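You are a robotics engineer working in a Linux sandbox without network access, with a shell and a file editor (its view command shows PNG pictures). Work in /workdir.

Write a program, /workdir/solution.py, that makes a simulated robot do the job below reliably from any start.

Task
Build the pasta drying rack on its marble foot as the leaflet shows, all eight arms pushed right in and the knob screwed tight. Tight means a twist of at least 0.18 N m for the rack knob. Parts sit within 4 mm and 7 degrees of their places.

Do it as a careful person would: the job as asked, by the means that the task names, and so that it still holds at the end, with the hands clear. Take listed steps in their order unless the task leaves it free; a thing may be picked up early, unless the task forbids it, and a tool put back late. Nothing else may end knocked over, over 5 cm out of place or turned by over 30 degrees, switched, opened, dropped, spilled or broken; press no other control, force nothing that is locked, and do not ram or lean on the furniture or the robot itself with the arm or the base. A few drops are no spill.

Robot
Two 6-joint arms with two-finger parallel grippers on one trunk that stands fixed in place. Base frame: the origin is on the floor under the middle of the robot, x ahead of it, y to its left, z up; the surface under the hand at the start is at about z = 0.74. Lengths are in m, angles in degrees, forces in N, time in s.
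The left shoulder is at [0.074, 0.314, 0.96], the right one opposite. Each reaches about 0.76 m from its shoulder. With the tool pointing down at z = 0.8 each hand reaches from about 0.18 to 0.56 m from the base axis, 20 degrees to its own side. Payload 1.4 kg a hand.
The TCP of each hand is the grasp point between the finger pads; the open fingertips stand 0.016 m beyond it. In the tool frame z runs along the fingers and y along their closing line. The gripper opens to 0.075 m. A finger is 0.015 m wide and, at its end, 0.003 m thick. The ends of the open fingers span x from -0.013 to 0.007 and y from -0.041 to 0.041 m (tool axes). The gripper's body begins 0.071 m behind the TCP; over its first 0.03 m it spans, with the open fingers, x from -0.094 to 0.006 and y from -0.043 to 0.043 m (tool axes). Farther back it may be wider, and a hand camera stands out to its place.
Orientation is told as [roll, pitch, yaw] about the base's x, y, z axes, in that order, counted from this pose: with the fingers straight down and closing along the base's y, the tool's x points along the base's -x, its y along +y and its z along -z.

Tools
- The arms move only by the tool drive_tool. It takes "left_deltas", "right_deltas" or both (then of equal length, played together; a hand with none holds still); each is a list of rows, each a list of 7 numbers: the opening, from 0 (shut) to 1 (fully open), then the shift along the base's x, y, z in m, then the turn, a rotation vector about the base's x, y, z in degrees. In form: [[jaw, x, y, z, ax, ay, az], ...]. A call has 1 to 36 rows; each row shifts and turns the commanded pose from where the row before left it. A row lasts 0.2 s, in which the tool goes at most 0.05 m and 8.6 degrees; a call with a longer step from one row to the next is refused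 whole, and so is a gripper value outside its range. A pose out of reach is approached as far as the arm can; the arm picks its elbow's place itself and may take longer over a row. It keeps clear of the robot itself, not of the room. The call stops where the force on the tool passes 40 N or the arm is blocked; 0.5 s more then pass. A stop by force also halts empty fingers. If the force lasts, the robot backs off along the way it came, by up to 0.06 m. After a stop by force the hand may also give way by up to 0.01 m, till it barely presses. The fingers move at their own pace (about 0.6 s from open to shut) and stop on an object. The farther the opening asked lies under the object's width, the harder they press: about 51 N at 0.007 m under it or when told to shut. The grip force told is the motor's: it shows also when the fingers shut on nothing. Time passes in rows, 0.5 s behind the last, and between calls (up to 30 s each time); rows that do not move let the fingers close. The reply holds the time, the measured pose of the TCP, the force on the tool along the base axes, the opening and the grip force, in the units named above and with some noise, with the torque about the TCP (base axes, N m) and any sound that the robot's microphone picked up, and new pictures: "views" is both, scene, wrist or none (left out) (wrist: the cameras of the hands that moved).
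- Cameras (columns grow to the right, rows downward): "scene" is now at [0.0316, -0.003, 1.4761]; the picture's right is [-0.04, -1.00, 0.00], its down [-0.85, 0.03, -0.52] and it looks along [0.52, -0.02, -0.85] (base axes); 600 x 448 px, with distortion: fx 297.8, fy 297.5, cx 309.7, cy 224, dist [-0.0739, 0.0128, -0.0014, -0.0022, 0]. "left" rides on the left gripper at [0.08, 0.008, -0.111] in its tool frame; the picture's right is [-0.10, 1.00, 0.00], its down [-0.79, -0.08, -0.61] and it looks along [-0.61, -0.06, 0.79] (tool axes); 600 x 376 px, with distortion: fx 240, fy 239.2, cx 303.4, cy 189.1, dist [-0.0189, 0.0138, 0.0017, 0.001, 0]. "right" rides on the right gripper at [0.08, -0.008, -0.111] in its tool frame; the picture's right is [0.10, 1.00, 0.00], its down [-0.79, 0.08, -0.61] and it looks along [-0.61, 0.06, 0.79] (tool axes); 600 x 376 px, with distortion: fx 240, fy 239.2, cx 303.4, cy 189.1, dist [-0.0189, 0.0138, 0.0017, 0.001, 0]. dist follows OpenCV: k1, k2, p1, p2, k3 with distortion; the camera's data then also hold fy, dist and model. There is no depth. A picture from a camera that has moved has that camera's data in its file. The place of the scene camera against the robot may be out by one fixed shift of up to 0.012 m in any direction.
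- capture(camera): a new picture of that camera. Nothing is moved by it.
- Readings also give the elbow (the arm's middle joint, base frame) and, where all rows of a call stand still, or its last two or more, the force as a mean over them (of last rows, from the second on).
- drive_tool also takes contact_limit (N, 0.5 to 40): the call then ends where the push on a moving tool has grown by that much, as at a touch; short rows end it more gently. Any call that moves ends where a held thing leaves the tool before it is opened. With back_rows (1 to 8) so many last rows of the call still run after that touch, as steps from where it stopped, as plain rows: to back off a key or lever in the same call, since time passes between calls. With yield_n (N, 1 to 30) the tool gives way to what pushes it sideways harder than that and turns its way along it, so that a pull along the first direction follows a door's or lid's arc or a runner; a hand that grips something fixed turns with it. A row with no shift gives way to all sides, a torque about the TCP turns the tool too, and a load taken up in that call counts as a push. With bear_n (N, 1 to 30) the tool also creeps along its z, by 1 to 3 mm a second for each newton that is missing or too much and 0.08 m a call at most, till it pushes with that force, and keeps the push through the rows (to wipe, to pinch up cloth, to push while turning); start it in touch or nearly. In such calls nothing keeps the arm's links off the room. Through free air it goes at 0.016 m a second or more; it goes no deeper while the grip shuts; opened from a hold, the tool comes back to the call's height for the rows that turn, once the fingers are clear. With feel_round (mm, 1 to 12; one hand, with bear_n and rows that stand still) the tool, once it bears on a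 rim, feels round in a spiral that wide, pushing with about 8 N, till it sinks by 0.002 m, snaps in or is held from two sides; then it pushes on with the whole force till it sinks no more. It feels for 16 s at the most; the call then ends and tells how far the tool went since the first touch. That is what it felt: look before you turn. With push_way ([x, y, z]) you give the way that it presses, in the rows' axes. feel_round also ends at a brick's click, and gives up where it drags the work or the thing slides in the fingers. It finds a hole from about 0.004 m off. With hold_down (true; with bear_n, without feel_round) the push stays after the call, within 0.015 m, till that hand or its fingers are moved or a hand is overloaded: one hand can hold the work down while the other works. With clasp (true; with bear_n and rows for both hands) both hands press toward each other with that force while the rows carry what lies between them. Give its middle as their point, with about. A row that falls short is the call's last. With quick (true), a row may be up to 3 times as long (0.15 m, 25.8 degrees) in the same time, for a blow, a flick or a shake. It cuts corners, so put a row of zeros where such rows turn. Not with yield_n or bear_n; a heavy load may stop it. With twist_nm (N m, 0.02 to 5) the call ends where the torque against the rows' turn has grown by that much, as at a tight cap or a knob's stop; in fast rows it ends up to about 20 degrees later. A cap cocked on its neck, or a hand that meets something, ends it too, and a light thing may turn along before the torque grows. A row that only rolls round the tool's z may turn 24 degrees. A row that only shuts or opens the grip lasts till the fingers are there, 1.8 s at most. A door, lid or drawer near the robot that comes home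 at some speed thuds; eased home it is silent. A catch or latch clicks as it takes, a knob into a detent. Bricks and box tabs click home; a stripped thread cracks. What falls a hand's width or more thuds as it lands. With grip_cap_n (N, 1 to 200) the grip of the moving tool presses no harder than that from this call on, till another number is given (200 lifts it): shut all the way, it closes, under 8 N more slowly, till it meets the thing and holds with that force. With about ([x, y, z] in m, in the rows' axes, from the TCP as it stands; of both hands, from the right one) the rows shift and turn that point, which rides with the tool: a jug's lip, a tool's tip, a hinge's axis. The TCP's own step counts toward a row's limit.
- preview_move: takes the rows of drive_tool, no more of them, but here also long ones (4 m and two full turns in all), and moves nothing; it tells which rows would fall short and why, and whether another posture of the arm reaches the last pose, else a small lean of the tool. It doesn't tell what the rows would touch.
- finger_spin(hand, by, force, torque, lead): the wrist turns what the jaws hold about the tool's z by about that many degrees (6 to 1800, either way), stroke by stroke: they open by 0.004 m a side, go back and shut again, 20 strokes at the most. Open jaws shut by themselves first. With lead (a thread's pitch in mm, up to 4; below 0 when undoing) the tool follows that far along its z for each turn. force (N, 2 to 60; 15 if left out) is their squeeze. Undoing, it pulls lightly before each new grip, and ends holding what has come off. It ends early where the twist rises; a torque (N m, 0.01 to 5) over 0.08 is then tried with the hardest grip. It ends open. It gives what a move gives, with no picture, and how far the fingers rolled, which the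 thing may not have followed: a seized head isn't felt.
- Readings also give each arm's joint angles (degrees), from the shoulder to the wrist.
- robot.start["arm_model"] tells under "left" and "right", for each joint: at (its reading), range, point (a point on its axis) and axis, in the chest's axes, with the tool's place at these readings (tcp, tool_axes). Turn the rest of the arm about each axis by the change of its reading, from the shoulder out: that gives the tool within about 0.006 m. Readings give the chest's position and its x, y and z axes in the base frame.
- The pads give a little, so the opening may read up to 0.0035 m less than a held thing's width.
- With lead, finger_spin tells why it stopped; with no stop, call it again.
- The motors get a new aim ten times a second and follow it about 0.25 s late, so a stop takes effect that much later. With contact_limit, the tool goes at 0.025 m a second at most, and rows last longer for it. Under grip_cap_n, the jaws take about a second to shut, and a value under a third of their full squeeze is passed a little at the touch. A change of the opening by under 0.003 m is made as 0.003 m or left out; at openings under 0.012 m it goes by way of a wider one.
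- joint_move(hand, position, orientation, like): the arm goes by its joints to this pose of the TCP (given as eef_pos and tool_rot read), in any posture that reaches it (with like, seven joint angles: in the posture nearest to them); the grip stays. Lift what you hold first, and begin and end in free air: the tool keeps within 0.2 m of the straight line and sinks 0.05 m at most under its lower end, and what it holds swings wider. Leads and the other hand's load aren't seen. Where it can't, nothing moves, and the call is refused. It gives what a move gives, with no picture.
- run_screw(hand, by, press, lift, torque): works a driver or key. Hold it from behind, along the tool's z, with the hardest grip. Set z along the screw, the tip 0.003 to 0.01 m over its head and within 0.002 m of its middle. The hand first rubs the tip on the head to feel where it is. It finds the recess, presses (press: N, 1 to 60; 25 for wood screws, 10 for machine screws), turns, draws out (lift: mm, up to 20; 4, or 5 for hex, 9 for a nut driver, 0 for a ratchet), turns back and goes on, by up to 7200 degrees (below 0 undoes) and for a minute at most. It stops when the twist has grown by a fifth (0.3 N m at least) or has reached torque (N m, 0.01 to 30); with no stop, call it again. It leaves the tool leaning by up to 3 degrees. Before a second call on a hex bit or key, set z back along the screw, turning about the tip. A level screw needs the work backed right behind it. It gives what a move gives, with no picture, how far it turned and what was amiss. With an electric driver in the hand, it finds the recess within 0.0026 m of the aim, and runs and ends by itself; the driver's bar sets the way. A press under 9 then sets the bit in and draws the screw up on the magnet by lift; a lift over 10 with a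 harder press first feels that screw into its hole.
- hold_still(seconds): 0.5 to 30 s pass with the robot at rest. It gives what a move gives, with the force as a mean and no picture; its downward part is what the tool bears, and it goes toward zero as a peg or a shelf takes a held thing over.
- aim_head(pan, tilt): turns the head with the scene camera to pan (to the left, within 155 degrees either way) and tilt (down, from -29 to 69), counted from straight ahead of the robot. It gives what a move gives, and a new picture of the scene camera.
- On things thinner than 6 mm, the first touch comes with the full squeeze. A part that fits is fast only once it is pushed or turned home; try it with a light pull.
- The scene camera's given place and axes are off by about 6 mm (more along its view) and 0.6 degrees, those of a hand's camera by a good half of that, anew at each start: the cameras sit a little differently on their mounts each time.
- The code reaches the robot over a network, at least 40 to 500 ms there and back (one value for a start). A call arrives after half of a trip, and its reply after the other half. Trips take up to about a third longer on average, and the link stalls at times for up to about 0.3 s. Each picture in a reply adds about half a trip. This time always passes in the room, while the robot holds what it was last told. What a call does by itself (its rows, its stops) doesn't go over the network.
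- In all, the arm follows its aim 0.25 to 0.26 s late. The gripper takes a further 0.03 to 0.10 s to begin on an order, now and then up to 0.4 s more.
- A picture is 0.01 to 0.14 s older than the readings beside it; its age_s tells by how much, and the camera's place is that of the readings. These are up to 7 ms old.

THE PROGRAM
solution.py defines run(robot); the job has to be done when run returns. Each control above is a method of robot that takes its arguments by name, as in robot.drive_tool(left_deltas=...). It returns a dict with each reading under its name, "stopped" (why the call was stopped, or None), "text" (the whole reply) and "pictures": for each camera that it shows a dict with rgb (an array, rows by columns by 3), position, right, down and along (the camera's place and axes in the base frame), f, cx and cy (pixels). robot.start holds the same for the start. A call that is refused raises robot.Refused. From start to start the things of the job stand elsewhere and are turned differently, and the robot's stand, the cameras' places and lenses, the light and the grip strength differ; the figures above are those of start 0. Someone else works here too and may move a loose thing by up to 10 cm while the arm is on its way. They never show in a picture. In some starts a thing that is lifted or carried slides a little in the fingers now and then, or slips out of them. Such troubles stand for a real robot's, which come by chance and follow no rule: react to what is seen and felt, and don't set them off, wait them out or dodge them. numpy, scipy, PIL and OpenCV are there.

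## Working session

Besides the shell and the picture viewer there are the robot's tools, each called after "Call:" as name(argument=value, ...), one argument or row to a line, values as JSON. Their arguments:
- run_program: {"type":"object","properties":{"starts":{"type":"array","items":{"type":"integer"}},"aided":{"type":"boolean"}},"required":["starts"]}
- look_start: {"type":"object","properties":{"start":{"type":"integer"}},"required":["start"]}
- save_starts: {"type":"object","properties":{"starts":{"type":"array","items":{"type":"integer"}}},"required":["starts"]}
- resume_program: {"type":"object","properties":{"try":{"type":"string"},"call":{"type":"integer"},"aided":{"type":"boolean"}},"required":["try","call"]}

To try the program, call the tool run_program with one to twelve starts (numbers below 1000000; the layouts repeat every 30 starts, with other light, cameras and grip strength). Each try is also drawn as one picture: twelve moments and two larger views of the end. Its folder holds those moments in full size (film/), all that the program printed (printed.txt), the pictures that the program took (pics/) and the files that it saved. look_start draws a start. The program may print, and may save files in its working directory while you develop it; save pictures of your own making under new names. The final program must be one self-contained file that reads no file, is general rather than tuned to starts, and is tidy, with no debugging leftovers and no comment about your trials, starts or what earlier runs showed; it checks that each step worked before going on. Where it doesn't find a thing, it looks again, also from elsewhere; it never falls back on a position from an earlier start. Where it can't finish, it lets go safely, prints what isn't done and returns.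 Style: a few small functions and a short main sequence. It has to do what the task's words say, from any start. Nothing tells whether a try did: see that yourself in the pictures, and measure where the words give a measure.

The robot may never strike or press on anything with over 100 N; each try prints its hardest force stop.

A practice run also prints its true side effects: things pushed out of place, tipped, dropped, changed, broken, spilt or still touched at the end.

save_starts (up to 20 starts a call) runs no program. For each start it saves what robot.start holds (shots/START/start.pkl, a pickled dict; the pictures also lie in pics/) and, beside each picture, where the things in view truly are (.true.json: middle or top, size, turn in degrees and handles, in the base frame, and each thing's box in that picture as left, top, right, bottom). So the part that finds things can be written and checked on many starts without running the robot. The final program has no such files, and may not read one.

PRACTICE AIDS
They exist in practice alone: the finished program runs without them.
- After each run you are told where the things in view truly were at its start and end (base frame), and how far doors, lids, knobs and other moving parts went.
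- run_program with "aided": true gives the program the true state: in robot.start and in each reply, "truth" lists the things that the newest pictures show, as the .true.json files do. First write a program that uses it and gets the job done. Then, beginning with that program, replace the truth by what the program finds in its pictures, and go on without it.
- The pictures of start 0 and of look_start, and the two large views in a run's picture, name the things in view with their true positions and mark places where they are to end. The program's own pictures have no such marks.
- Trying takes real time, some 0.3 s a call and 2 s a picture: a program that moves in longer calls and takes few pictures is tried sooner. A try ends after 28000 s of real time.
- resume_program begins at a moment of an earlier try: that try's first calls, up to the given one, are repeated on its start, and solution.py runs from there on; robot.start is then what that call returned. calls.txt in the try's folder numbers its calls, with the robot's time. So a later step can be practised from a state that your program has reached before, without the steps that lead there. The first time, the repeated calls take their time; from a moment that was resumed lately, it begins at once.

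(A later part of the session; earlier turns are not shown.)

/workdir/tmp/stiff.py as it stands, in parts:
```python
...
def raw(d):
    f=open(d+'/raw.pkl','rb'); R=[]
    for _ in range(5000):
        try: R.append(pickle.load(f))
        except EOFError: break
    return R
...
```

```bash
cd /workdir && cat src/g_cell.py src/h_hand.py
```

```text
# ---------------------------------------------------------------- the robot at its table


class Trouble(Exception):
    """A step did not work out."""


class Lost(Trouble):
    """A part is not where it was thought to be."""

    def __init__(self, part):
        super().__init__(f"the {part.name} is not where it was")
        self.part = part


def tool_at(position, head, pitch, roll=0.0):
    """A tool pose: fingers tilted by pitch from straight down toward the heading, then rolled about themselves."""
    return frame(position, turn(Z * head) @ turn(Y * -pitch) @ TOOL_DOWN @ turn(Z * roll))


def shifted(pose, shift):
    return frame(pose[:3, 3] + shift, pose[:3, :3])


def swung(pose, centre, angle):
    """The pose turned about the upright through a point."""
    return frame(centre, turn(Z * angle)) @ frame(-np.asarray(centre)) @ pose


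def span(stops):
    """The length of a way through these postures, in degrees."""
    return np.abs(np.diff(stops, axis=0) * [1.5, 1.5, 1.5, 1, 1, 0.7]).max(1, initial=0).sum()


def short_way(first, last, free):
    """Postures that lead from the first to the last by free stretches, found by growing ways from both ends."""
    if free(first, last):
        return [first, last]
    random, trees, found = np.random.default_rng(0), ([[first]], [[last]]), []
    for attempt in range(700):
        stop = first + (last - first) * random.random() + random.normal(0, min(6 + attempt / 8, 30), 6)
        stop, links = np.clip(stop, JOINT_RANGE[:, 0] + 6, JOINT_RANGE[:, 1] - 6), []
        for ways in trees:
            way = min(ways, key=lambda way: span(way) + 1.5 * span([way[-1], stop]))
            if free(way[-1], stop):
                links.append(way + [stop])
                ways.append(links[-1])
        if len(links) == 2:
            found.append(links[0] + links[1][-2::-1])
            if len(found) >= 8 or attempt > 200:
                break
    return min(found, key=span, default=None)


class Cell:
    """The robot's arms and cameras, and the parts found so far."""

    def __init__(self, robot):
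        self.robot, self.belief = robot, Belief()
        self.left, self.right = self.arms = [Arm(self.belief, name, robot.start) for name in ("left", "right")]
        self.head = Body(self.belief, "scene")
        self.parts, self.greys = [], {}
        for name, data in robot.start["pictures"].items():
            self.greys[name] = Picture(data).grey

    def on(self, holder):
        return [part for part in self.parts if part.rides_on(holder)]

    def other(self, arm):
        return self.left if arm is self.right else self.right

    def call(self, control, **arguments):
        try:
            reply = getattr(self.robot, control)(**arguments)
        except self.robot.Refused as refusal:
            raise Trouble(f"{control} was refused: {refusal}") from None
        for arm in self.arms:
            if arm.name + "_eef_pos" in reply:
                arm.take_readings(reply)
        return reply

    # ------------------------------------------------------------ seeing

    def picture(self, camera):
        picture = Picture(self.call("capture", camera=camera.name)["pictures"][camera.name], self.greys[camera.name])
        self.greys[camera.name] = picture.grey
        if camera.holder is not None:
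            camera.holder.now_at(picture.pose @ inv(camera.holder.mount))
        return picture

    def view(self, camera, picture, without=None):
        back = inv(camera.pose)
        solids = [planes @ inv(back @ part.pose) for part in self.parts if part is not without
                  for planes in part.shape.solids]
        balls = moved(np.vstack([arm.balls() for arm in self.arms]), back) + [0, 0, 0, 0.001]
        return View(picture, solids, balls[balls[:, 2] > 2.2 * balls[:, 3]])

    def measure(self, camera, picture, part, shape=None):
        """Learns from a part's outline. True if it is there, False if it is not, None if it is out of sight."""
        def relative():
            return inv(camera.pose) @ part.pose
        root, gain = self.belief.doubt(relative, part.slots ^ camera.slots)
        fit = Fit(self.view(camera, picture, part), shape or part.shape, relative(), root)
        self.fit = fit
        if fit.count < 14:
            return None
        if fit.quality < 0.42 or np.linalg.norm(fit.x) > 6:
            return False
        self.belief.learn(gain, fit)
        return True

    def look(self, camera, *parts):
        picture = self.picture(camera)
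        return [self.measure(camera, picture, part) for part in parts]

    # ------------------------------------------------------------ room to move

    def clearance_test(self, arm, ignore=(), gap=None, floor=BOARD_TOP):
        """A function telling how near the arm, with what it holds, comes to anything at a tool pose."""
        held = self.on(arm)
        points = np.vstack([np.zeros((0, 3))] + [carry(inv(arm.pose) @ part.pose, part.shape.edges[::7, :3])
                                                 for part in held if part not in ignore])
        solids = [planes @ inv(part.pose) for part in self.parts if part not in held and part not in ignore
                  for planes in part.shape.solids] + [np.array([[0, 0, 1, -floor]])]
        starts, planes = np.cumsum([0] + [len(s) for s in solids[:-1]]), np.vstack(solids)
        others = self.other(arm).balls()

        def clearance(pose):
            balls = np.vstack([arm.balls(pose, gap), np.c_[carry(pose, points), np.zeros(len(points))]])
            apart = np.maximum.reduceat(balls[:, :3] @ planes[:, :3].T + planes[:, 3], starts, 1).min(1)
            apart = np.minimum(apart, (cdist(balls[:, :3], others[:, :3]) - others[:, 3]).min(1) - 0.01)
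            return (apart - balls[:, 3]).min()
        return clearance

    def route(self, arm, goal):
        """Tool poses to the goal along straight stretches of joint travel that keep clear of everything."""
        clearance = self.clearance_test(arm)
        ends = [(pose[:3, 3], clearance(pose) - 0.003) for pose in (arm.pose, goal)]
        farthest = max(0.72, arm.pose[0, 3] + 0.02, goal[0, 3] + 0.02)

        def stretch(a, b):
            return (linkage(joints, arm.side)[0] for joints in np.linspace(a, b, int(span([a, b]) / 4) + 2)[1:])

        def free(a, b):
            return all(pose[0, 3] < farthest and clearance(pose) > min(
                0.022, *(room + 0.15 * np.linalg.norm(pose[:3, 3] - end) for end, room in ends))
                for pose in stretch(a, b))

        stops = short_way(*(joints_for(pose, arm.side)[0] for pose in (arm.pose, goal)), free)
        if stops is None:
            raise Trouble(f"no free way for the {arm.name} arm")
        return [pose for a, b in zip(stops, stops[1:]) for pose in stretch(a, b)]

    # ------------------------------------------------------------ moving

    def rows(self, arm, poses, pace):
        rows, read = [], arm.read
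        for pose in poses:
            step = step_between(read, read := arm.reading_for(pose))
            count = max(1, int(np.ceil(max(np.linalg.norm(step[:3]), np.linalg.norm(step[3:]) / 180) / pace)))
            rows += [[arm.jaw, *(step / count).tolist()]] * count
        return rows

    def drive(self, arm, poses, pace=0.04, **options):
        """Takes the tool through the poses, by at most pace (m) a row. Gives the reason if it was stopped."""
        rows = self.rows(arm, poses, pace) + [[arm.jaw, 0, 0, 0, 0, 0, 0]] * 2
        for first in range(0, len(rows), 36):
            stopped = self.call("drive_tool", **{arm.name + "_deltas": rows[first:first + 36]}, **options)["stopped"]
            if stopped:
                return stopped
        return None

    def travel(self, arm, goal):
        stopped = self.drive(arm, self.route(arm, goal))
        if stopped:
            raise Trouble(f"the {arm.name} arm was stopped: {stopped}")

    def stay(self, arm, seconds, **options):
        rows = [[arm.jaw, 0, 0, 0, 0, 0, 0]] * int(np.clip(seconds / 0.2, 1, 36))
        return self.call("drive_tool", **{arm.name + "_deltas": rows}, **options)

    def set_jaw(self, arm, gap, **options):
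        arm.jaw = gap / FULL_GAP
        self.stay(arm, 0, **options)

    def press(self, arm, way, force, seconds, **options):
        """Lets the tool creep along a way until it bears with that force."""
        way = unit(step_between(arm.read, arm.reading_for(shifted(arm.pose, 0.02 * way)))[:3])
        return self.stay(arm, seconds, bear_n=force, push_way=way.tolist(), **options)

    def park(self, arm):
        self.travel(arm, tool_at((0.19, 0.56 * arm.side, 0.99), 50 * arm.side, 15))
# ---------------------------------------------------------------- taking and bringing things

IN_HAND = spreads(np.array([1.2, 0.3, 1.2]), np.array([0.4, 1.5, 0.4]))
SLIDE = spreads(np.array([2.0, 0.0, 2.0]), np.array([0.0, 3.0, 0.0]))


def bearing_from(arm, point):
    return bearing(point - shoulder(arm.side))


def spare(arm, pose):
    return joints_for(arm.reading_for(pose), arm.side)[1]


def watching(point, head, pitch, distance, roll=0.0):
    """A tool pose that has the point in plain view of the hand's camera, that far ahead of the fingers."""
    return behind(tool_at(point, head, pitch, roll), distance)


def cheapest(cell, arm, options, ignore=(), gap=None, floor=BOARD_TOP, margin=0.002):
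    """Of (cost, poses, choice) options, the choice whose poses are all in reach and have room, at least cost."""
    clearance, best = cell.clearance_test(arm, ignore, gap, floor), (np.inf, None)
    for cost, poses, choice in sorted(options, key=lambda option: option[0]):
        if cost >= best[0]:
            break
        if min(joints_for(pose, arm.side)[1] for pose in poses) > -4:
            reach = min(spare(arm, pose) for pose in poses)
            if reach > 2:
                room = min(clearance(pose) for pose in poses)
                cost += 3 * max(0, 12 - reach) + 1e4 * max(0, margin - room) + 500 * max(0, margin + 0.012 - room)
                best = min(best, (cost, choice), key=lambda pair: pair[0])
    if best[1] is None:
        raise Trouble(f"the {arm.name} arm cannot reach that far")
    return best[1]


def glide(cell, arm, pose, pace=0.015):
    stopped = cell.drive(arm, [pose], pace)
    if stopped:
        raise Trouble(f"the {arm.name} arm was stopped: {stopped}")


def settle(cell, arm, goal, within=0.001):
    """Creeps to a goal, since the soft joints leave the tool a little off its command."""
    for share in (1.0, 0.7, 0.5, 0.5):
        miss = step_between(arm.pose, goal)
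        if np.linalg.norm(miss[:3]) < within and np.linalg.norm(miss[3:]) < 700 * within:
            return
        glide(cell, arm, nudged(arm.pose, share * miss))


def behind(pose, distance):
    return pose @ frame(-Z * distance)


def close_in(cell, arm, part, grip, gap):
    """Brings the open fingers around a part, looking on the way."""
    arm.jaw = gap / FULL_GAP
    cell.travel(arm, behind(part.pose @ grip, 0.08))
    for distance in (0.04, 0.003):
        if not cell.look(arm.camera, part)[0]:
            raise Lost(part)
        glide(cell, arm, behind(part.pose @ grip, distance))
    settle(cell, arm, part.pose @ grip, 0.0015)


def shut_on(cell, arm, part, grip, width):
    """Shuts the fingers on a part, which they centre and square between them."""
    off = step_between(np.eye(4), inv(arm.pose) @ part.pose @ grip) * [1, 0, 1, 0, 1, 0]
    cell.set_jaw(arm, 0.0)
    if abs(arm.gap - width) > 0.004:
        cell.set_jaw(arm, min(width + 0.015, FULL_GAP))
        raise Lost(part)
    part.place(arm, arm.pose @ nudged(np.eye(4), off) @ inv(grip), IN_HAND, about=(0, 0, 0))


def take(cell, arm, part, grips, width, gap):
    """Picks a part up by the best of the (cost, tool pose) grips."""
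    options = [(cost, [behind(pose, back) for back in (0, 0.03, 0.08)], pose) for cost, pose in grips]
    grip = inv(part.pose) @ cheapest(cell, arm, options, [part], gap, part.floor)
    close_in(cell, arm, part, grip, gap)
    shut_on(cell, arm, part, grip, width)
    cell.drive(arm, [shifted(arm.pose, Z * 0.025), behind(shifted(arm.pose, Z * 0.04), 0.03)], 0.012)
    cell.look(arm.camera, part)


def tool_for(arm, part, pose):
    """Where the tool must be for the part that it holds to be at that pose."""
    return pose @ inv(part.pose) @ arm.pose


def watch(cell, arm, point, head, pitch):
    """Puts an idle hand where its camera sees the point from about that direction."""
    options = [(abs(swing) + abs(tilt) + 400 * far, [pose], pose)
               for swing in (0, -15, 15, -30, 30, 45) for tilt in (0, -10, 10, 20) for far in (0.14, 0.17, 0.2)
               for pose in [watching(point, head + swing, pitch + tilt, far)]]
    arm.jaw = 1.0
    cell.travel(arm, cheapest(cell, arm, options, gap=FULL_GAP, margin=0.03))


def line_up(cell, arm, part, target, goal_of, lift, cameras, within=0.001):
    """Holds a part that far short of its goal, until the cameras agree that it is in line."""
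    for attempt in range(4):
        settle(cell, arm, shifted(tool_for(arm, part, goal_of()), lift), within)
        for camera in cameras:
            cell.look(camera, *target, part)
        miss = step_between(part.pose, shifted(goal_of(), lift))
        L('line up', mm(miss))
        if np.linalg.norm(np.cross(miss[:3], unit(lift))) < within and np.linalg.norm(miss[3:]) < 1.2:
            return
```

```bash
cd /workdir && cat src/i_job.py exp/harness.py exp/e10.py exp/e5.py
```

```text
# ---------------------------------------------------------------- the steps of the job

ON_TABLE = spreads(np.array([1.5, 1.5, 0.3]), np.array([0.1, 0.1, 1.0]))
IN_SOCKET = spreads(0.4, np.array([0.6, 0.6, 2.5]))
ON_POST = spreads(np.array([0.5, 0.5, 0.8]), np.array([1.8, 1.8, 3.0]))
IN_HOLE = spreads(0.7, 1.5)
DROOP = frame(X * 0.07, turn(Y * -3)) @ frame(-X * 0.07)


def calibrate(cell, arm, foot):
    """Learns the arm's flaws from pictures of the foot in different postures."""
    for swing, pitch, roll, distance in ((0, 45, 0, 0.17), (40, 60, 30, 0.14), (-40, 60, -30, 0.14),
                                         (0, 75, 0, 0.28), (-25, 30, 50, 0.13), (25, 35, -50, 0.2)):
        centre = foot.position + Z * BLOCK_TOP
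        pose = watching(centre, bearing_from(arm, centre) + swing, pitch, distance, roll)
        if spare(arm, pose) > 4:
            cell.travel(arm, pose)
            if not cell.look(arm.camera, foot)[0]:
                raise Lost(foot)


def yaw_of(part):
    return bearing(part.pose[:3, 0])


def stand_up(part, height, spread):
    """Notes that a part stands upright on the table where it is."""
    part.place(None, standing(*part.position[:2], height, yaw_of(part)), spread)


def move_foot(cell, foot, site):
    """Slides the foot to where both hands can work on it."""
    arm = min(cell.arms, key=lambda arm: np.linalg.norm(foot.position - shoulder(arm.side)) + 0.08 * arm.side)
    angle = wrap(bearing_from(cell.right, site) - yaw_of(foot), 90)
    options = []
    for head in yaw_of(foot) + np.arange(0, 360, 90):
        for pitch in (25, 35, 45, 52):
            start = tool_at(foot.position + Z * 0.046, head, pitch)
            end = tool_at(site + Z * 0.046, head + angle, pitch)
            options.append((pitch / 5, [start, shifted(start, Z * 0.07), end, shifted(end, Z * 0.07)], start))
    grip = inv(foot.pose) @ cheapest(cell, arm, options, [foot], FULL_GAP)
    close_in(cell, arm, foot, grip, FULL_GAP)
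    shut_on(cell, arm, foot, grip, 0.056)
    cell.look(arm.camera, foot)
    glide(cell, arm, shifted(swung(arm.pose, foot.position, angle), (site - foot.position) * [1, 1, 0]), 0.012)
    glide(cell, arm, arm.pose @ frame(Z * 0.0001))
    stand_up(foot, TABLE, 2 * ON_TABLE)
    cell.set_jaw(arm, FULL_GAP)
    glide(cell, arm, shifted(arm.pose, Z * 0.07))
    if not cell.look(arm.camera, foot)[0]:
        raise Lost(foot)


def hand_heading(pose):
    return bearing(pose[:3, 2] - pose[:3, 0])


def best_seat(cell, arm, part, base, height, period, lifts, head):
    """The upright pose on a base, turned as the fit allows, that suits the holding hand best."""
    options = []
    for angle in range(0, 360, period):
        seat = standing(0, 0, height, angle)
        tool = tool_for(arm, part, base.pose @ seat)
        options.append((abs(wrap(hand_heading(tool) - head)) / 3, [shifted(tool, Z * up) for up in lifts], seat))
    return cheapest(cell, arm, options, cell.parts)


def short_of(part, goal, way):
    return (goal[:3, 3] - part.position) @ way


def let_go(cell, arm, gap, back):
    """Opens the fingers and draws them back, the way the hand came from."""
    cell.set_jaw(arm, gap)
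    glide(cell, arm, shifted(arm.pose, back[1] * Z - back[0] * heading(hand_heading(arm.pose))))


def fit_post(cell, foot, post):
    arm, eye, head = cell.right, cell.left.camera, bearing(post.pose[:3, 2])
    take(cell, arm, post, [(abs(along - 0.125) * 1000 + 2 * pitch,
                            tool_at(carry(post.pose, Z * along) + Z * 0.001, head, pitch))
                           for along in (0.11, 0.118, 0.125, 0.135) for pitch in (-7, -3, 2)], 0.028, 0.042)
    seat = best_seat(cell, arm, post, foot, SOCKET_FLOOR, 90, (0, 0.06), bearing_from(arm, foot.position))
    cell.travel(arm, shifted(tool_for(arm, post, foot.pose @ seat), Z * 0.06))
    watch(cell, cell.left, foot.position + Z * 0.085, hand_heading(arm.pose) - 90, 40)
    post.loosen(SLIDE)
    for camera in (eye, arm.camera):
        cell.look(camera, foot, post)
    line_up(cell, arm, post, [foot], lambda: foot.pose @ seat, Z * 0.034, [eye])
    glide(cell, arm, shifted(tool_for(arm, post, foot.pose @ seat), Z * 0.02), 0.004)
    post.loosen(SLIDE)
    cell.look(eye, foot, post)
    L('to go', mm(step_between(post.pose, foot.pose @ seat)))
    post.place(foot, foot.pose @ seat, IN_SOCKET)
    let_go(cell, arm, 0.06, (0.06, 0.03))
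    for camera in (eye, arm.camera):
        cell.look(camera, foot, post)
    L('seated', mm(step_between(post.pose, foot.pose @ seat)))


def ring_grips(part, pad_height, turns):
    """Grips from behind and above, with the pads that high over the part's middle."""
    return [(abs(pitch - 48) + 2000 * up + 4 * (angle % 90 == 0), part.pose @ tool_at(Z * (pad_height + up), angle, pitch)
             @ frame(-Z * 0.006)) for angle in range(0, 360, turns) for pitch in (42, 48, 53) for up in (0, 0.003)]


def bring_over_post(cell, post, part, height, period):
    """Holds a part in line with the post, just over its stud. Gives its seat on the post."""
    arm, eye = cell.right, cell.left.camera
    bottom = -part.shape.edges[:, 2].min()
    over = POST_TOP + bottom - height
    seat = best_seat(cell, arm, part, post, height, period, (0.03, over + 0.02), bearing_from(arm, post.position))
    cell.travel(arm, shifted(tool_for(arm, part, post.pose @ seat), Z * (over + 0.02)))
    watch(cell, cell.left, carry(post.pose, Z * (POST_TOP - 0.02)), hand_heading(arm.pose) - 90, 65)
    part.loosen(SLIDE)
    rack = [other for other in cell.on(post) if other.shape is not DOWEL]
    for camera in (eye, arm.camera):
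        cell.look(camera, *rack, part)
    line_up(cell, arm, part, [post], lambda: post.pose @ seat, Z * (over + 0.004), [eye, arm.camera], 0.0006)
    return seat


def slip_on(cell, post, part, height, period, width, pad_height):
    arm, eye = cell.right, cell.left.camera
    take(cell, arm, part, ring_grips(part, pad_height, period // 2), width, min(width + 0.018, FULL_GAP))
    seat = bring_over_post(cell, post, part, height, period)
    clearance = cell.clearance_test(arm, [part])
    lowest = next(up for up in np.arange(0.001, 0.08, 0.002)
                  if clearance(shifted(tool_for(arm, part, post.pose @ seat), Z * up)) > 0.002)
    L('lowest', lowest)
    cell.drive(arm, [shifted(tool_for(arm, part, post.pose @ seat), Z * lowest)], 0.006, contact_limit=14)
    cell.look(eye, post, part)
    L('to go', mm(step_between(part.pose, post.pose @ seat)))
    part.place(post, post.pose @ seat, ON_POST)
    let_go(cell, arm, min(width + 0.02, FULL_GAP), (0.05, 0.03))
    for camera in (eye, arm.camera):
        cell.look(camera, post, part)
    L('seated', mm(step_between(part.pose, post.pose @ seat)))


def holes_of(hub):
    skew = 45 if hub.name == "dark hub" else 0
    return [standing(0, 0, 0, skew + 90 * k) @ frame(X * (HUB_FACE + ARM_END - HOLE_DEPTH), turn(Z * 180))
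            for k in range(4)]


def take_dowel(cell, dowel):
    arm, grips = cell.left, []
    for tip in (dowel.pose[:3, 0], -dowel.pose[:3, 0]):
        for pitch in (38, 45, 50):
            for lean in range(-30, 31, 10):
                for up in (0, 0.002):
                    pose = frame(dowel.position - 0.025 * tip, turn(tip * lean)) @ tool_at(Z * up, bearing(tip), pitch)
                    grips.append((abs(pitch - 45) + abs(lean) / 2 + 2000 * up, behind(pose, 0.005)))
    take(cell, arm, dowel, grips, 0.012, 0.026)
    tip = dowel.pose[:3, 0] * np.sign(dowel.pose[:3, 0] @ arm.pose[:3, 2])
    up = unit(np.cross(tip, arm.pose[:3, 1]))
    dowel.rest = dowel.rest @ frame(rotation=dowel.pose[:3, :3].T @ np.c_[tip, np.cross(up, tip), up])


def empty_holes(cell, hub):
    return [seat for seat in holes_of(hub) if not any(
        np.linalg.norm(part.position - carry(hub.pose, seat[:3, 3])) < 0.04 for part in cell.on(hub))]


def turn_rack(cell, foot, post, hub, site):
    """Turns the rack by its top till an empty hole faces the left hand. Gives the seat in that hole."""
    arm, dark = cell.right, hub.name == "dark hub"
    handle, height, width, gap = (hub, 0.009, 0.06, FULL_GAP) if dark else (post, SPINDLE_TOP - 0.016, 0.014, 0.04)
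    last = bearing_from(arm, site) + (50 if dark else 42)
    way = last - (135 if dark else 90)
    angle, seat = min((((way - bearing((hub.pose @ seat)[:3, 0]) + 20) % 360 - 20, seat)
                       for seat in empty_holes(cell, hub)), key=lambda pair: pair[0])
    if abs(angle) > 12:
        flats = wrap(last - min(angle, 90) - yaw_of(handle), 90) + last - min(angle, 90) - yaw_of(handle)
        flats = 90 * round((last - min(angle, 90) - yaw_of(handle)) / 90)
        grip = behind(tool_at(Z * height, flats, 48), 0.004)
        close_in(cell, arm, handle, grip, gap)
        cell.set_jaw(arm, 0.0)
        angle, start, centre = min(angle, 97), arm.pose, foot.position
        home = np.clip(site - centre, -0.015, 0.015) * [1, 1, 0]
        cell.drive(arm, [shifted(swung(start, centre, share * (angle + 5)), share * home)
                         for share in np.linspace(0, 1, int(abs(angle) / 5.5) + 2)[1:]], 0.034)
        cell.drive(arm, [swung(arm.pose, centre, -3)])
        foot.place(None, standing(*(centre + home)[:2], TABLE, yaw_of(foot) + angle), 4 * ON_TABLE * [1, 1, 0.1, 0.2, 0.2, 1])
        for part in cell.on(foot):
            part.jostle()
        cell.set_jaw(arm, gap)
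        glide(cell, arm, behind(arm.pose, 0.05))
    return seat


def miss_of(dowel, hub, seat):
    """How far a dowel is from its seat: along the hole, to the side, upward."""
    return -(inv(hub.pose @ seat) @ dowel.pose)[:3, 3]


def fit_dowel(cell, foot, post, hub, dowel, site):
    arm, eye = cell.left, cell.right.camera
    take_dowel(cell, dowel)
    seat = turn_rack(cell, foot, post, hub, site)
    head = bearing((hub.pose @ seat)[:3, 0])
    view = behind(tool_at(hub.position + Z * 0.045 - 0.02 * heading(head), head + 90, 48), 0.06)
    cell.travel(cell.right, view)
    cell.look(eye, hub, post, foot)
    way = (hub.pose @ seat)[:3, 0]
    cell.travel(arm, shifted(tool_for(arm, dowel, hub.pose @ seat), Z * 0.03 - way * 0.06))
    dowel.loosen(SLIDE)
    cell.look(arm.camera, foot, post, hub, dowel)
    cell.look(eye, hub, dowel)
    line_up(cell, arm, dowel, [hub], lambda: hub.pose @ seat, -way * 0.025, [arm.camera, eye], 0.0013)
    way = (hub.pose @ seat)[:3, 0]
    glide(cell, arm, shifted(tool_for(arm, dowel, hub.pose @ seat), way * 0.004), 0.003)
    L('pushed', mm(miss_of(dowel, hub, seat)))
    dowel.place(hub, hub.pose @ seat @ DROOP, IN_HOLE, about=carry(seat, X * 0.07))
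    cell.set_jaw(arm, 0.03)
    glide(cell, arm, behind(arm.pose, 0.06))
    hub.jostle()
    dowel.loosen(np.r_[0.003 * np.abs(seat[:3, 0]), 0, 0, 0])
    picture = cell.picture(eye)
    cell.measure(eye, picture, hub)
    cell.measure(eye, picture, dowel, FREE_END)
    cell.measure(eye, picture, dowel)
    L('in', mm(miss_of(dowel, hub, seat)))
    cell.look(arm.camera, hub, dowel)
    L('in', mm(miss_of(dowel, hub, seat)))
# ---- practice harness
import sys,time,pickle,types,traceback,os
np.set_printoptions(precision=1,suppress=True,linewidth=220)
_m=types.ModuleType('sol'); sys.modules['sol']=_m
for _k,_v in list(globals().items()):
    if isinstance(_v,type) and _v.__module__==__name__: _v.__module__='sol'; setattr(_m,_k,_v)
_log=open('log.txt','w'); _raw=open('raw.pkl','wb'); G=types.SimpleNamespace(n=0,truth=[],k=0,t=0,reply=None,pic=None)
def L(*a): print(f'[{G.n} {G.t:.0f}s]',*a,file=_log,flush=True)
def mm(s): return '('+' '.join('%.1f'%v for v in np.r_[np.asarray(s[:3])*1000])+(' | '+' '.join('%.1f'%v for v in s[3:]) if len(s)>3 else '')+')'
def true_pose(t):
    T=standing(*t['centre'],t['yaw'])
    if t['name']=='rack post': T=T@frame((0,0,0),turn(X*-90))@frame(-Z*0.1415)
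    if t['name']=='marble foot': T=T@frame(-Z*0.026)
    return T
def centre_of(p): return carry(p.pose,Z*{'rack post':0.1415,'marble foot':0.026}.get(p.name,0))
def truth_of(p):
    c=[t for t in G.truth if t['name']==p.name]
    return min(c,key=lambda t:np.linalg.norm(t['centre']-centre_of(p))) if c else None
def vs_truth(p):
    t=truth_of(p)
    return 'est-true '+mm(centre_of(p)-t['centre'])+' yaw %s tilt %s'%(t['yaw'],t['tilt']) if t else ''
class Spy:
    def __init__(s,r): s.r=r; s.start=r.start; s.Refused=r.Refused
    def __getattr__(s,n):
        f=getattr(s.r,n)
        def g(**k):
            G.n+=1; o=f(**k); G.reply=o; G.t=o.get('time',G.t)
            if o.get('pictures') and 'truth' in o: G.truth=o['truth']
            if n!='capture':
                pickle.dump((G.n,n,k,{a:b for a,b in o.items() if a not in('pictures','truth')}),_raw); _raw.flush()
                d=''
                for h in('left','right'):
                    if h+'_deltas' in k:
                        a=np.array(k[h+'_deltas']); d+=f"{h[0].upper()} {len(a)}r {mm(a[:,1:].sum(0))} -> {mm(o[h+'_eef_pos']) if h+'_eef_pos' in o else ''} F{o.get(h+'_mean force',o.get(h+'_contact_force'))} T{o.get(h+'_torque')} gap {o.get(h+'_finger_gap')} "
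                ex={a:np.round(b,2).tolist() for a,b in k.items() if 'deltas' not in a}
                snd=[l for l in o['text'].split('\n') if any(w in l.lower() for w in('sound','heard','felt','click','thud','crack','short'))]
                L('  ',n if n!='drive_tool' else '',d,ex or '',o.get('stopped') or '',snd or '')
            return o
        return g
_measure=Cell.measure
def measure(self,camera,picture,part,shape=None):
    before=inv(camera.pose)@part.pose; R=camera.pose[:3,:3]; view=self.view(camera,picture,part)
    res=_measure(self,camera,picture,part,shape); f=self.fit; s=step_between(before,f.pose); G.k+=1
    L(f'#{G.k} {camera.name} sees {part.name}: {res} q{f.quality:.2f} n{f.count} |x|{np.linalg.norm(f.x):.1f} step',mm(np.r_[R@s[:3],R@s[3:]]),vs_truth(part))
    os.makedirs('m',exist_ok=True)
    pickle.dump((picture.rgb.astype(np.uint8),{k:getattr(picture,k) for k in('pose','focal','centre','dist','grey')},view.solids,view.balls,part.name,before,f.pose,f.root,camera.name,res),open(f'm/{G.k}.pkl','wb'))
    return res
Cell.measure=measure
def checkpoint(name,cell,*state):
    r=cell.robot; cell.robot=None; cell.fit=None
    pickle.dump((cell,state,G.n,G.k),open(f'cp_{name}.pkl','wb')); cell.robot=r; L('=== checkpoint',name,'call',G.n)
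def restore(path,robot):
    cell,state,G.n,G.k=pickle.load(open(path,'rb')); cell.robot=Spy(robot); return cell,state
SHAPES={'marble foot':FOOT,'rack post':POST,'light hub':LIGHT_HUB,'dark hub':DARK_HUB,'wooden spacer':SPACER,'wooden washer':WASHER,'rack knob':KNOB,'rack arm':DOWEL}
def cheat_find(cell):
    for a in cell.arms: cell.park(a)
    o=cell.call('aim_head',pan=-8,tilt=56); pic=Picture(o['pictures']['scene'],cell.greys['scene'])
    cell.head.place(None,pic.pose,spreads(7,0.6))
    pickle.dump((o['pictures']['scene'],o['truth'],cell.greys['scene']),open('scene.pkl','wb'))
    for t in sorted(o['truth'],key=lambda t:t['centre'][0]):
        if t['name'] in SHAPES:
            p=Body(cell.belief,t['name'],SHAPES[t['name']]); cell.parts.append(p); cheat_place(p,t)
    for p in cell.parts: cell.measure(cell.head,pic,p)
def cheat_place(p,t):
    loose=p.name in('light hub','dark hub','wooden spacer','rack knob')
    p.place(None,true_pose(t),spreads(np.array([10,10,4 if loose else 0.3]),np.array([5,5,4] if loose else [0.2,0.2,4]))); p.floor=0.742 if p.name=='light hub' else BOARD_TOP
def cheat_refind(cell,p):
    for a in cell.arms:
        if not any(q.rides_on(a) for q in cell.parts): cell.park(a)
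    pic=cell.picture(cell.head); cheat_place(p,truth_of(p)); cell.measure(cell.head,pic,p)
def named(cell,n): return [p for p in cell.parts if p.name==n]
def tries(cell,f,*a):
    for k in range(3):
        try: return f(cell,*a)
        except Lost as e: L('LOST',e); cheat_refind(cell,e.part)
    raise Trouble('tries')

class Watchdog(BaseException): pass
def _alarm(*a): raise Watchdog()
def run(robot):
    import signal,threading
    signal.signal(signal.SIGALRM,_alarm); signal.alarm(globals().get('LIMIT',1500))
    t=threading.Timer(globals().get('LIMIT',1500)+60,lambda:os._exit(1)); t.daemon=True; t.start()
    try: main(robot)
    except (Exception,Watchdog) as e:
        L(traceback.format_exc()); print('EXC',repr(e)[:150])

def true_report(cell):
    cell.picture(cell.head); T={t['name']:t for t in G.truth}; out=[]
    for t in G.truth:
        if t['name']=='rack arm' and t['centre'][2]>0.85:
            h=T.get('dark hub' if t['centre'][2]>0.975 else 'light hub')
            if h: v=np.subtract(t['centre'],h['centre'])*1000; out.append('%s r%.1f dz%.0f'%(h['name'][0],np.linalg.norm(v),v[2]))
    L('TRUE',out,[(n,T[n]['centre'],T[n]['tilt'],T[n]['yaw']) for n in SHAPES if n in T and n!='rack arm' and (T[n]['centre'][2]>0.85 or n=='marble foot')])
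LIMIT=2000
def main(robot):
    cell,_=restore('/workdir/runs/014_start146/cp_light.pkl',robot)
    foot,post,hub,dark,spacer,washer=(named(cell,n)[0] for n in('marble foot','rack post','light hub','dark hub','wooden spacer','wooden washer'))
    for p in cell.parts: p.shape=SHAPES[p.name]
    post.slack=IN_SOCKET; hub.slack=ON_POST; site=foot.position; D=named(cell,'rack arm')
    for d in D[:4]: tries(cell,fit_dowel,foot,post,hub,d,site)
    true_report(cell); checkpoint('arms1',cell,site)
    tries(cell,slip_on,post,spacer,SHOULDER+0.05,30,0.034,0.008); checkpoint('spacer',cell,site)
    tries(cell,slip_on,post,dark,SHOULDER+0.085,90,0.06,0.005); checkpoint('dark',cell,site)
    for d in D[4:]: tries(cell,fit_dowel,foot,post,dark,d,site)
    true_report(cell); checkpoint('arms2',cell,site)
    tries(cell,slip_on,post,washer,SHOULDER+0.104,30,0.044,0.001); true_report(cell); checkpoint('washer',cell,site)
LIMIT=900
def main(robot):
    cell=Cell(Spy(robot)); cheat_find(cell); foot,post=named(cell,'marble foot')[0],named(cell,'rack post')[0]
    for a in cell.arms:
        tries(cell,calibrate,a,foot)
        if a is cell.left: cell.park(a)
    y=(post.position[1]+named(cell,'rack arm')[2].position[1]-0.05)/2
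    site=np.array([0.06+np.sqrt(0.47**2-(y+0.3)**2),y,TABLE])
    tries(cell,move_foot,foot,site); checkpoint('foot',cell)
    tries(cell,fit_post,foot,post); checkpoint('post',cell)
    tries(cell,slip_on,post,named(cell,'light hub')[0],SHOULDER+0.015,90,0.06,0.005); checkpoint('light',cell)
```

```bash
cd /workdir && tail -n 60 runs/021_start146/log.txt | cut -c1-260; cat tmp/base.py tmp/m.py; sed -n 1,20p tmp/stiff.py
```

```text
[252 494s] #175 left sees light hub: True q0.87 n98 |x|1.1 step (-0.6 -1.4 0.7 | 0.0 -0.1 -0.1) est-true (2.0 3.8 -0.7) yaw -23.0 tilt 0
[252 494s] #176 left sees rack arm: True q0.94 n83 |x|0.4 step (-0.0 -0.3 0.1 | -0.0 0.0 0.0) est-true (1.2 2.9 -1.0) yaw -23.0 tilt 11
[252 494s] in (0.7 0.3 3.3)
[253 494s] TRUE ['l r92.7 dz-3', 'l r92.5 dz-3', 'l r91.6 dz-3', 'l r92.4 dz-3'] [('marble foot', [0.495, -0.097, 0.766], 0, -115.0), ('rack post', [0.495, -0.097, 0.906], 0, -115.0), ('light hub', [0.495, -0.097, 0.942], 0, -23.0)]
[253 494s] === checkpoint arms1 call 253
[254 502s]     R 29r (-189.9 -130.1 -198.5 | -23.0 4.5 -105.0) -> (272.4 -238.9 831.7) F[2.7, 2.1, -0.8] T[0.06, -0.01, -0.02] gap 0.0524    ["right hand out of reach, approached as far as the arm can: row 26 (row 26: the arm would meet the robot's body; short
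[255 502s] #177 right sees wooden spacer: True q0.98 n120 |x|0.9 step (1.9 0.2 -1.4 | -0.8 -0.5 -0.6) est-true (4.8 -0.1 -1.6) yaw 154.0 tilt 0
[256 504s]     R 6r (11.3 -35.6 -39.2 | -4.0 -7.2 -4.9) -> (272.4 -238.9 831.7) F[2.0, 1.1, -0.7] T[0.03, 0.03, 0.05] gap 0.0524    ["right hand out of reach, approached as far as the arm can: row 1 (row 1: the arm would meet the robot's body; short by 0.014 m
[257 504s] #178 right sees wooden spacer: True q0.99 n117 |x|0.3 step (0.1 -0.1 -0.2 | -0.0 -0.0 -0.4) est-true (4.9 -0.2 -1.7) yaw 154.0 tilt 0
[258 505s]     R 8r (31.3 -53.0 -65.3 | -3.7 -7.1 -5.3) -> (272.3 -238.9 831.6) F[1.4, 1.3, -0.6] T[0.01, 0.06, 0.01] gap 0.0524    ["right hand out of reach, approached as far as the arm can: row 1 (row 1: the arm would meet the robot's body; short by 0.015 m
[259 506s]     R 9r (34.4 -54.7 -67.4 | -3.7 -7.1 -5.2) -> (272.3 -238.9 831.6) F[2.9, 1.0, -0.4] T[0.03, 0.02, 0.0] gap 0.0524    ["right hand out of reach, approached as far as the arm can: row 1 (row 1: the arm would meet the robot's body; short by 0.014 m 
[260 507s]     R 7r (24.0 -38.3 -47.1 | -2.6 -4.9 -3.7) -> (272.3 -238.9 831.6) F[1.0, 0.1, -0.2] T[0.01, 0.03, 0.02] gap 0.0524    ["right hand out of reach, approached as far as the arm can: row 1 (row 1: the arm would meet the robot's body; short by 0.013 m
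[261 508s]     R 6r (17.2 -27.3 -33.6 | -1.9 -3.5 -2.6) -> (272.3 -238.9 831.6) F[1.1, 1.4, -0.6] T[0.03, 0.04, 0.01] gap 0.0524    ["right hand out of reach, approached as far as the arm can: row 1 (row 1: the arm would meet the robot's body; short by 0.011 m
[262 509s]     R 6r (17.2 -27.3 -33.6 | -1.9 -3.5 -2.6) -> (272.3 -238.9 831.6) F[1.1, 0.5, -0.8] T[0.03, 0.01, 0.0] gap 0.0524    ["right hand out of reach, approached as far as the arm can: row 1 (row 1: the arm would meet the robot's body; short by 0.011 m 
[263 511s]     R 1r (0.0 0.0 0.0 | 0.0 0.0 0.0) -> (272.3 -239.0 831.6) F[-0.18, -0.39, 0.22] T[-0.04, -0.01, -0.02] gap 0.0    
[264 512s]     R 1r (0.0 0.0 0.0 | 0.0 0.0 0.0) -> (272.3 -239.0 831.6) F[-0.27, -0.51, 0.29] T[0.0, -0.01, 0.0] gap 0.0489    
[264 512s] LOST the wooden spacer is not where it was
[265 520s]     L 36r (-57.3 556.9 -7.7 | 1.0 17.3 59.9) -> (296.1 517.8 987.4) F[1.4, 1.7, 0.9] T[0.01, -0.01, 0.05] gap 0.0298    
[266 523s]     L 10r (-100.7 42.7 0.7 | -3.6 0.6 13.4) -> (194.8 560.6 988.4) F[-0.04, 0.62, -0.48] T[0.03, 0.03, 0.01] gap 0.0298    
[267 531s]     R 36r (-62.5 -299.1 146.2 | 20.5 15.8 -17.4) -> (209.5 -538.7 977.6) F[-0.3, 5.6, -3.7] T[-0.11, 0.01, -0.12] gap 0.0489    
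[268 532s]     R 4r (-18.2 -13.2 9.5 | 0.3 -1.3 -0.7) -> (191.7 -551.9 987.0) F[-1.45, 3.13, -2.21] T[-0.03, 0.03, -0.06] gap 0.0489    
[269 532s] #179 scene sees wooden spacer: True q0.97 n64 |x|0.4 step (4.2 0.4 -0.3 | 0.4 0.5 -0.0) est-true (4.0 0.4 -0.2) yaw 154.0 tilt 0
[270 541s]     R 36r (79.8 280.6 -157.1 | -26.0 -13.8 12.7) -> (273.8 -275.7 832.5) F[0.1, -1.3, 2.0] T[0.03, 0.05, 0.08] gap 0.0519    ["right hand out of reach, approached as far as the arm can: row 36 (row 36: the arm would meet the robot's body; short by 0
[271 542s]     R 5r (-8.7 14.3 -6.7 | -0.1 -5.4 2.5) -> (273.7 -275.6 832.5) F[0.6, -1.1, 1.0] T[0.04, 0.04, 0.02] gap 0.0519    ["right hand out of reach, approached as far as the arm can: row 1 (row 1: the arm would meet the robot's body; short by 0.006 m an
[272 542s] #180 right sees wooden spacer: True q0.99 n125 |x|0.8 step (1.5 -0.0 -1.6 | -0.8 -0.3 -0.1) est-true (4.7 -0.1 -1.6) yaw 154.0 tilt 0
[273 544s]     R 5r (10.1 1.3 -39.9 | -0.9 -7.3 2.8) -> (273.7 -275.6 832.4) F[1.4, -1.0, 0.6] T[0.03, 0.03, 0.01] gap 0.0519    ["right hand out of reach, approached as far as the arm can: row 1 (row 1: the arm would meet the robot's body; short by 0.013 m an
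[274 544s] #181 right sees wooden spacer: True q0.99 n125 |x|0.2 step (0.0 -0.0 -0.0 | -0.1 -0.0 -0.0) est-true (4.8 -0.1 -1.6) yaw 154.0 tilt 0
[275 545s]     R 7r (30.1 -15.9 -66.1 | -0.6 -7.2 2.8) -> (273.7 -275.6 832.4) F[0.7, 0.1, 1.1] T[0.0, 0.07, 0.02] gap 0.0519    ["right hand out of reach, approached as far as the arm can: row 1 (row 1: the arm would meet the robot's body; short by 0.015 m an
[276 546s]     R 8r (33.2 -17.7 -68.3 | -0.6 -7.1 2.8) -> (273.6 -275.7 832.4) F[0.3, -0.4, 1.2] T[-0.01, 0.04, 0.03] gap 0.0519    ["right hand out of reach, approached as far as the arm can: row 1 (row 1: the arm would meet the robot's body; short by 0.012 m
[277 547s]     R 6r (23.3 -12.3 -47.7 | -0.4 -5.0 2.0) -> (273.6 -275.7 832.4) F[0.4, -0.5, 1.7] T[0.06, 0.03, 0.02] gap 0.0519    ["right hand out of reach, approached as far as the arm can: row 1 (row 1: the arm would meet the robot's body; short by 0.014 m 
[278 548s]     R 5r (16.6 -8.8 -34.1 | -0.3 -3.6 1.4) -> (273.6 -275.7 832.4) F[1.2, 0.3, 0.6] T[0.02, 0.02, 0.02] gap 0.0519    ["right hand out of reach, approached as far as the arm can: row 1 (row 1: the arm would meet the robot's body; short by 0.013 m an
[279 549s]     R 5r (16.6 -8.8 -34.1 | -0.3 -3.6 1.4) -> (273.6 -275.7 832.3) F[0.1, -0.4, 1.1] T[0.02, 0.03, 0.01] gap 0.0519    ["right hand out of reach, approached as far as the arm can: row 1 (row 1: the arm would meet the robot's body; short by 0.013 m a
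[280 551s]     R 1r (0.0 0.0 0.0 | 0.0 0.0 0.0) -> (273.4 -276.4 831.9) F[-0.54, -0.74, -0.09] T[0.04, -0.04, -0.02] gap 0.0    
[281 552s]     R 1r (0.0 0.0 0.0 | 0.0 0.0 0.0) -> (273.4 -276.5 832.1) F[-0.05, -0.04, -0.82] T[-0.02, -0.01, 0.02] gap 0.0486    
[281 552s] LOST the wooden spacer is not where it was
[282 554s]     L 3r (0.9 -0.9 -1.4 | 0.2 0.1 -0.2) -> (195.4 559.0 986.8) F[1.62, 4.33, 2.07] T[-0.06, -0.01, 0.04] gap 0.0298    
[283 562s]     R 36r (-81.8 -274.6 155.1 | 25.8 12.7 -12.2) -> (192.2 -551.7 986.5) F[-0.7, 2.1, -2.1] T[-0.02, 0.03, -0.02] gap 0.0486    
[284 563s]     R 1r (0.0 0.0 0.0 | 0.0 0.0 0.0) -> (192.2 -551.7 986.6) F[-1.07, 2.45, -1.92] T[-0.02, 0.03, -0.03] gap 0.0486    
[285 563s] #182 scene sees wooden spacer: True q0.98 n65 |x|0.4 step (4.1 0.5 -0.3 | 0.5 0.4 -0.0) est-true (4.0 0.5 -0.1) yaw 154.0 tilt 0
[286 571s]     R 36r (90.5 289.0 -155.6 | -31.0 -8.3 -0.2) -> (282.2 -262.5 831.8) F[0.2, -2.0, 1.2] T[0.03, 0.04, 0.05] gap 0.0516    
[287 573s]     R 5r (-6.8 16.3 -5.7 | -1.3 -6.3 2.4) -> (275.1 -246.2 825.7) F[0.43, -0.17, 1.34] T[0.0, 0.07, 0.02] gap 0.0516    
[288 573s] #183 right sees wooden spacer: True q0.97 n119 |x|0.6 step (0.0 -1.0 -1.1 | -0.9 0.0 -0.5) est-true (4.3 0.0 -1.0) yaw 154.0 tilt 0
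[289 575s]     R 5r (14.7 -23.2 -30.1 | -0.9 -0.1 -0.8) -> (289.6 -268.8 796.4) F[-0.41, 0.2, 1.95] T[0.05, 0.0, -0.02] gap 0.0516    
[290 575s] #184 right sees wooden spacer: False q0.27 n127 |x|0.7 step (0.4 -0.1 -0.8 | 0.0 0.1 0.0) est-true (-86.7 -26.0 -1.0) yaw 153.0 tilt 0
[290 575s] LOST the wooden spacer is not where it was
[291 577s]     L 3r (0.4 0.8 0.3 | -0.1 0.1 0.1) -> (196.1 559.1 986.8) F[-1.93, -2.11, -1.4] T[-0.02, 0.02, 0.0] gap 0.0298    
[292 586s]     R 36r (-22.8 -214.0 148.2 | 29.0 21.2 -6.2) -> (267.4 -483.2 943.4) F[-2.0, 2.4, -2.1] T[-0.07, 0.01, -0.04] gap 0.0516    
[293 589s]     R 11r (-75.6 -68.8 42.6 | 0.2 -2.4 6.4) -> (192.2 -552.4 986.4) F[0.12, -0.07, -0.69] T[-0.05, -0.01, -0.06] gap 0.0516    
[294 589s] #185 scene sees wooden spacer: True q1.00 n61 |x|0.5 step (4.7 1.6 -0.0 | 0.1 0.4 0.1) est-true (4.5 1.6 0.0) yaw 153.0 tilt 0
[294 589s] Traceback (most recent call last):
  File "solution.py", line 1241, in run
    try: main(robot)
         ~~~~^^^^^^^
  File "solution.py", line 1262, in main
    tries(cell,slip_on,post,spacer,SHOULDER+0.05,30,0.034,0.008); checkpoint('spacer',cell,site)
    ~~~~~^^^^^^^^^^^^^^^^^^^^^^^^^^^^^^^^^^^^^^^^^^^^^^^^^^^^^^^
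  File "solution.py", line 1233, in tries
    raise Trouble('tries')
sol.Trouble: tries

import sys; sys.path.insert(0,'/workdir')
import pickle, json, time, glob
for f in sorted(glob.glob('/workdir/src/[a-z]_*.py')): exec(compile(open(f).read(),f,'exec'))
from dev import pose as rpose, q6, Kin, Rec
np.set_printoptions(precision=2,suppress=True,linewidth=200)
def tile(ims,cols,w,h,out='tmp/a.png',labels=None):
    T=[]
    for k,im in enumerate(ims):
        s=min(w/im.shape[1],h/im.shape[0]); im=cv2.resize(im,None,fx=s,fy=s,interpolation=cv2.INTER_AREA if s<1 else cv2.INTER_CUBIC)[:h,:w]
        c=np.zeros((h,w,3),np.uint8); c[:im.shape[0],:im.shape[1]]=im
        if labels: cv2.putText(c,str(labels[k]),(4,16),0,0.5,(0,255,255),1)
        T.append(c)
    while len(T)%cols: T.append(T[0]*0)
    cv2.imwrite(out,np.vstack([np.hstack(T[i:i+cols]) for i in range(0,len(T),cols)]))
def bright(pic,sc=1,gamma=0.7):
    return cv2.resize((255*(pic.rgb[:,:,::-1]/255)**gamma).astype(np.uint8),None,fx=sc,fy=sc,interpolation=cv2.INTER_CUBIC)
def draw_balls(im,pic,B,sc):
    B=moved(B,inv(pic.pose)); m=np.zeros(im.shape[:2],np.uint8)
    for b in B:
        if b[2]<b[3]+0.005 or np.abs(b[:2]/b[2]).max()>1.7: continue
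        d=unit(b[:3]); u=unit(np.cross(d,X)); v=np.cross(d,u); a=np.linspace(0,6.28,16)[:,None]
        cv2.fillPoly(m,[((pic.pixels(b[:3]+b[3]*(u*np.cos(a)+v*np.sin(a)))+0.5)*sc).astype(np.int32)],1)
    cv2.drawContours(im,cv2.findContours(m,cv2.RETR_LIST,cv2.CHAIN_APPROX_NONE)[0],-1,(0,0,255),1)
    return im
def draw_outline(im,view,shape,pose,sc):
    o=Outline(view,shape,pose,np.eye(6)*1e-3)
    if not len(o): return o.pixels
    off,sure,drop=o.offsets(2)
    for p,d,s in zip(o.pixels,off-0.84*drop,sure):
        cv2.circle(im,tuple(np.round(((p+0.5)*sc-0.5)*16).astype(int)),int(5*sc+4),(255,0,0) if abs(d)<0.8 and s>0.3 else (0,0,255),-1,cv2.LINE_AA,4)
    return o.pixels
def true_pose(t):
    T=standing(*t['centre'],t['yaw'])
    if t['name']=='rack post': T=T@frame((0,0,0),turn(X*-90))@frame(-Z*0.1415)
    if t['name']=='marble foot': T=T@frame(-Z*0.026)
    return T
import types
def load_cp(path):
    m=types.ModuleType('sol'); sys.modules['sol']=m
    for k,v in list(globals().items()):
        if isinstance(v,type): setattr(m,k,v)
    return pickle.load(open(path,'rb'))
def mm(s): return '('+' '.join('%.1f'%v for v in np.r_[np.asarray(s[:3])*1000])+(' | '+' '.join('%.1f'%v for v in s[3:]) if len(s)>3 else '')+')'
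def named(cell,n): return [p for p in cell.parts if p.name==n]
"""m.py rundir [-f] cols size k k k-k ...: overlays of measurements"""
exec(open('/workdir/tmp/base.py').read())
SHAPES={'marble foot':FOOT,'rack post':POST,'light hub':LIGHT_HUB,'dark hub':DARK_HUB,'wooden spacer':SPACER,'wooden washer':WASHER,'rack knob':KNOB,'rack arm':DOWEL}
def load(d,k):
    rgb,at,solids,balls,name,before,after,root,cam,res=pickle.load(open(f'{d}/m/{k}.pkl','rb'))[:10]
    P=at['pose']; pic=Picture(dict(rgb=rgb,right=P[:3,0],down=P[:3,1],along=P[:3,2],position=P[:3,3],f=at['focal'][0],fy=at['focal'][1],cx=at['centre'][0]+.5,cy=at['centre'][1]+.5,dist=at['dist']),at['grey'])
    return View(pic,solids,balls),name,before,after,root,cam,res
if __name__=='__main__':
    a=sys.argv[1:]; full='-f' in a; raw='-r' in a; a=[x for x in a if x not in('-f','-r')]
    d=glob.glob('runs/'+a[0]+'*')[0] if not a[0].startswith('runs') else a[0]; cols,size=int(a[1]),int(a[2]); ks=[]
    for x in a[3:]: ks+=list(range(int(x.split('-')[0]),int(x.split('-')[-1])+1))
    ims=[];lab=[]
    for k in ks:
        v,name,before,after,root,cam,res=load(d,k); sc=1.5 if full else 3; im=bright(v.picture,sc)
        px=draw_outline(im.copy() if raw else im,v,SHAPES[name],after,sc)
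        if not full:
            if not len(px): px=v.picture.pixels(carry(after,SHAPES[name].edges[:,:3]))
            c=np.clip((px.min(0)+px.max(0))/2,0,v.picture.size); h=min(max((px.max(0)-px.min(0)).max()/2+15,30),300); lo=np.maximum(c-h,0)*sc; hi=(c+h)*sc
            im=im[int(lo[1]):int(hi[1]),int(lo[0]):int(hi[0])]
        ims.append(im if cam=='scene' else np.ascontiguousarray(im[::-1,::-1])); lab.append(f'{k} {cam} {name} {res}')
    tile(ims,cols,size,int(size*0.64) if full else size,labels=lab)
exec(open('/workdir/tmp/base.py').read())
from scipy.optimize import least_squares
def raw(d):
    f=open(d+'/raw.pkl','rb'); R=[]
    for _ in range(5000):
        try: R.append(pickle.load(f))
        except EOFError: break
    return R
def rp(o,h): return frame(o[h+'_eef_pos'],Rotation.from_euler('xyz',o[h+'_tool_rot'],degrees=True).as_matrix()@TOOL_DOWN)
def jac(pose,side):
    _,p,a=linkage(joints_for(pose,side)[0],side); return np.vstack([np.cross(a,pose[:3,3]-p).T,a.T])
if __name__=='__main__':
  R=raw(sys.argv[1])
  for h,side in(('left',1),('right',-1)):
    S=[(k[h+'_deltas'],o) for n,c,k,o in R if h+'_deltas' in k]
    def data(x):
        cmd=nudged(rp(S[0][1],h),x); D=[];T=[]
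        for i,(rows,o) in enumerate(S):
            if i:
                for r in rows: cmd=nudged(cmd,np.array(r[1:]))
```

```bash
cd /workdir && cat > tmp/q.py <<'E'
exec(open('/workdir/tmp/stiff.py').read().split("if __name__")[0])
import re
for d in sorted(glob.glob('runs/0*')):
    try: R=raw(d)
    except Exception as e: continue
    for n,c,k,o in R:
        for l in o['text'].split('\n'):
            if 'out of reach' in l and n in (254,270) or ('out of reach' in l and '021' not in d):
                h='right' if 'right hand' in l else 'left'
                print(d,n,l[:420]); print('   ',o[h+'_joint angles'],o[h+'_eef_pos'],o[h+'_tool_rot'])
E
python3 tmp/q.py | tail -n 20; ls runs | tail -n 12; ls exp
```

```text
runs/021_start146 254 right hand out of reach, approached as far as the arm can: row 26 (row 26: the arm would meet the robot's body; short by 0.01 m and 4.0 degrees)
    [34.1, -6.6, 0.0, 149.8, 26.2, 127.4, 67.7] [0.2724, -0.2389, 0.8317] [-4.2, -38.4, -35.7]
runs/021_start146 270 right hand out of reach, approached as far as the arm can: row 36 (row 36: the arm would meet the robot's body; short by 0.006 m and 2.0 degrees)
    [27.2, -6.3, 0.0, 150.2, 27.4, 130.1, 67.4] [0.2738, -0.2757, 0.8325] [-8.0, -40.3, -40.4]
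013_start145
014_start146
014_start147
014_start148
014_start149
015_start146
016_start146
017_start146
018_start146
019_start146
020_start146
021_start146
e1.py
e10.py
e2.py
e3.py
e4.py
e5.py
e6.py
e7.py
e8.py
e9.py
harness.py
```

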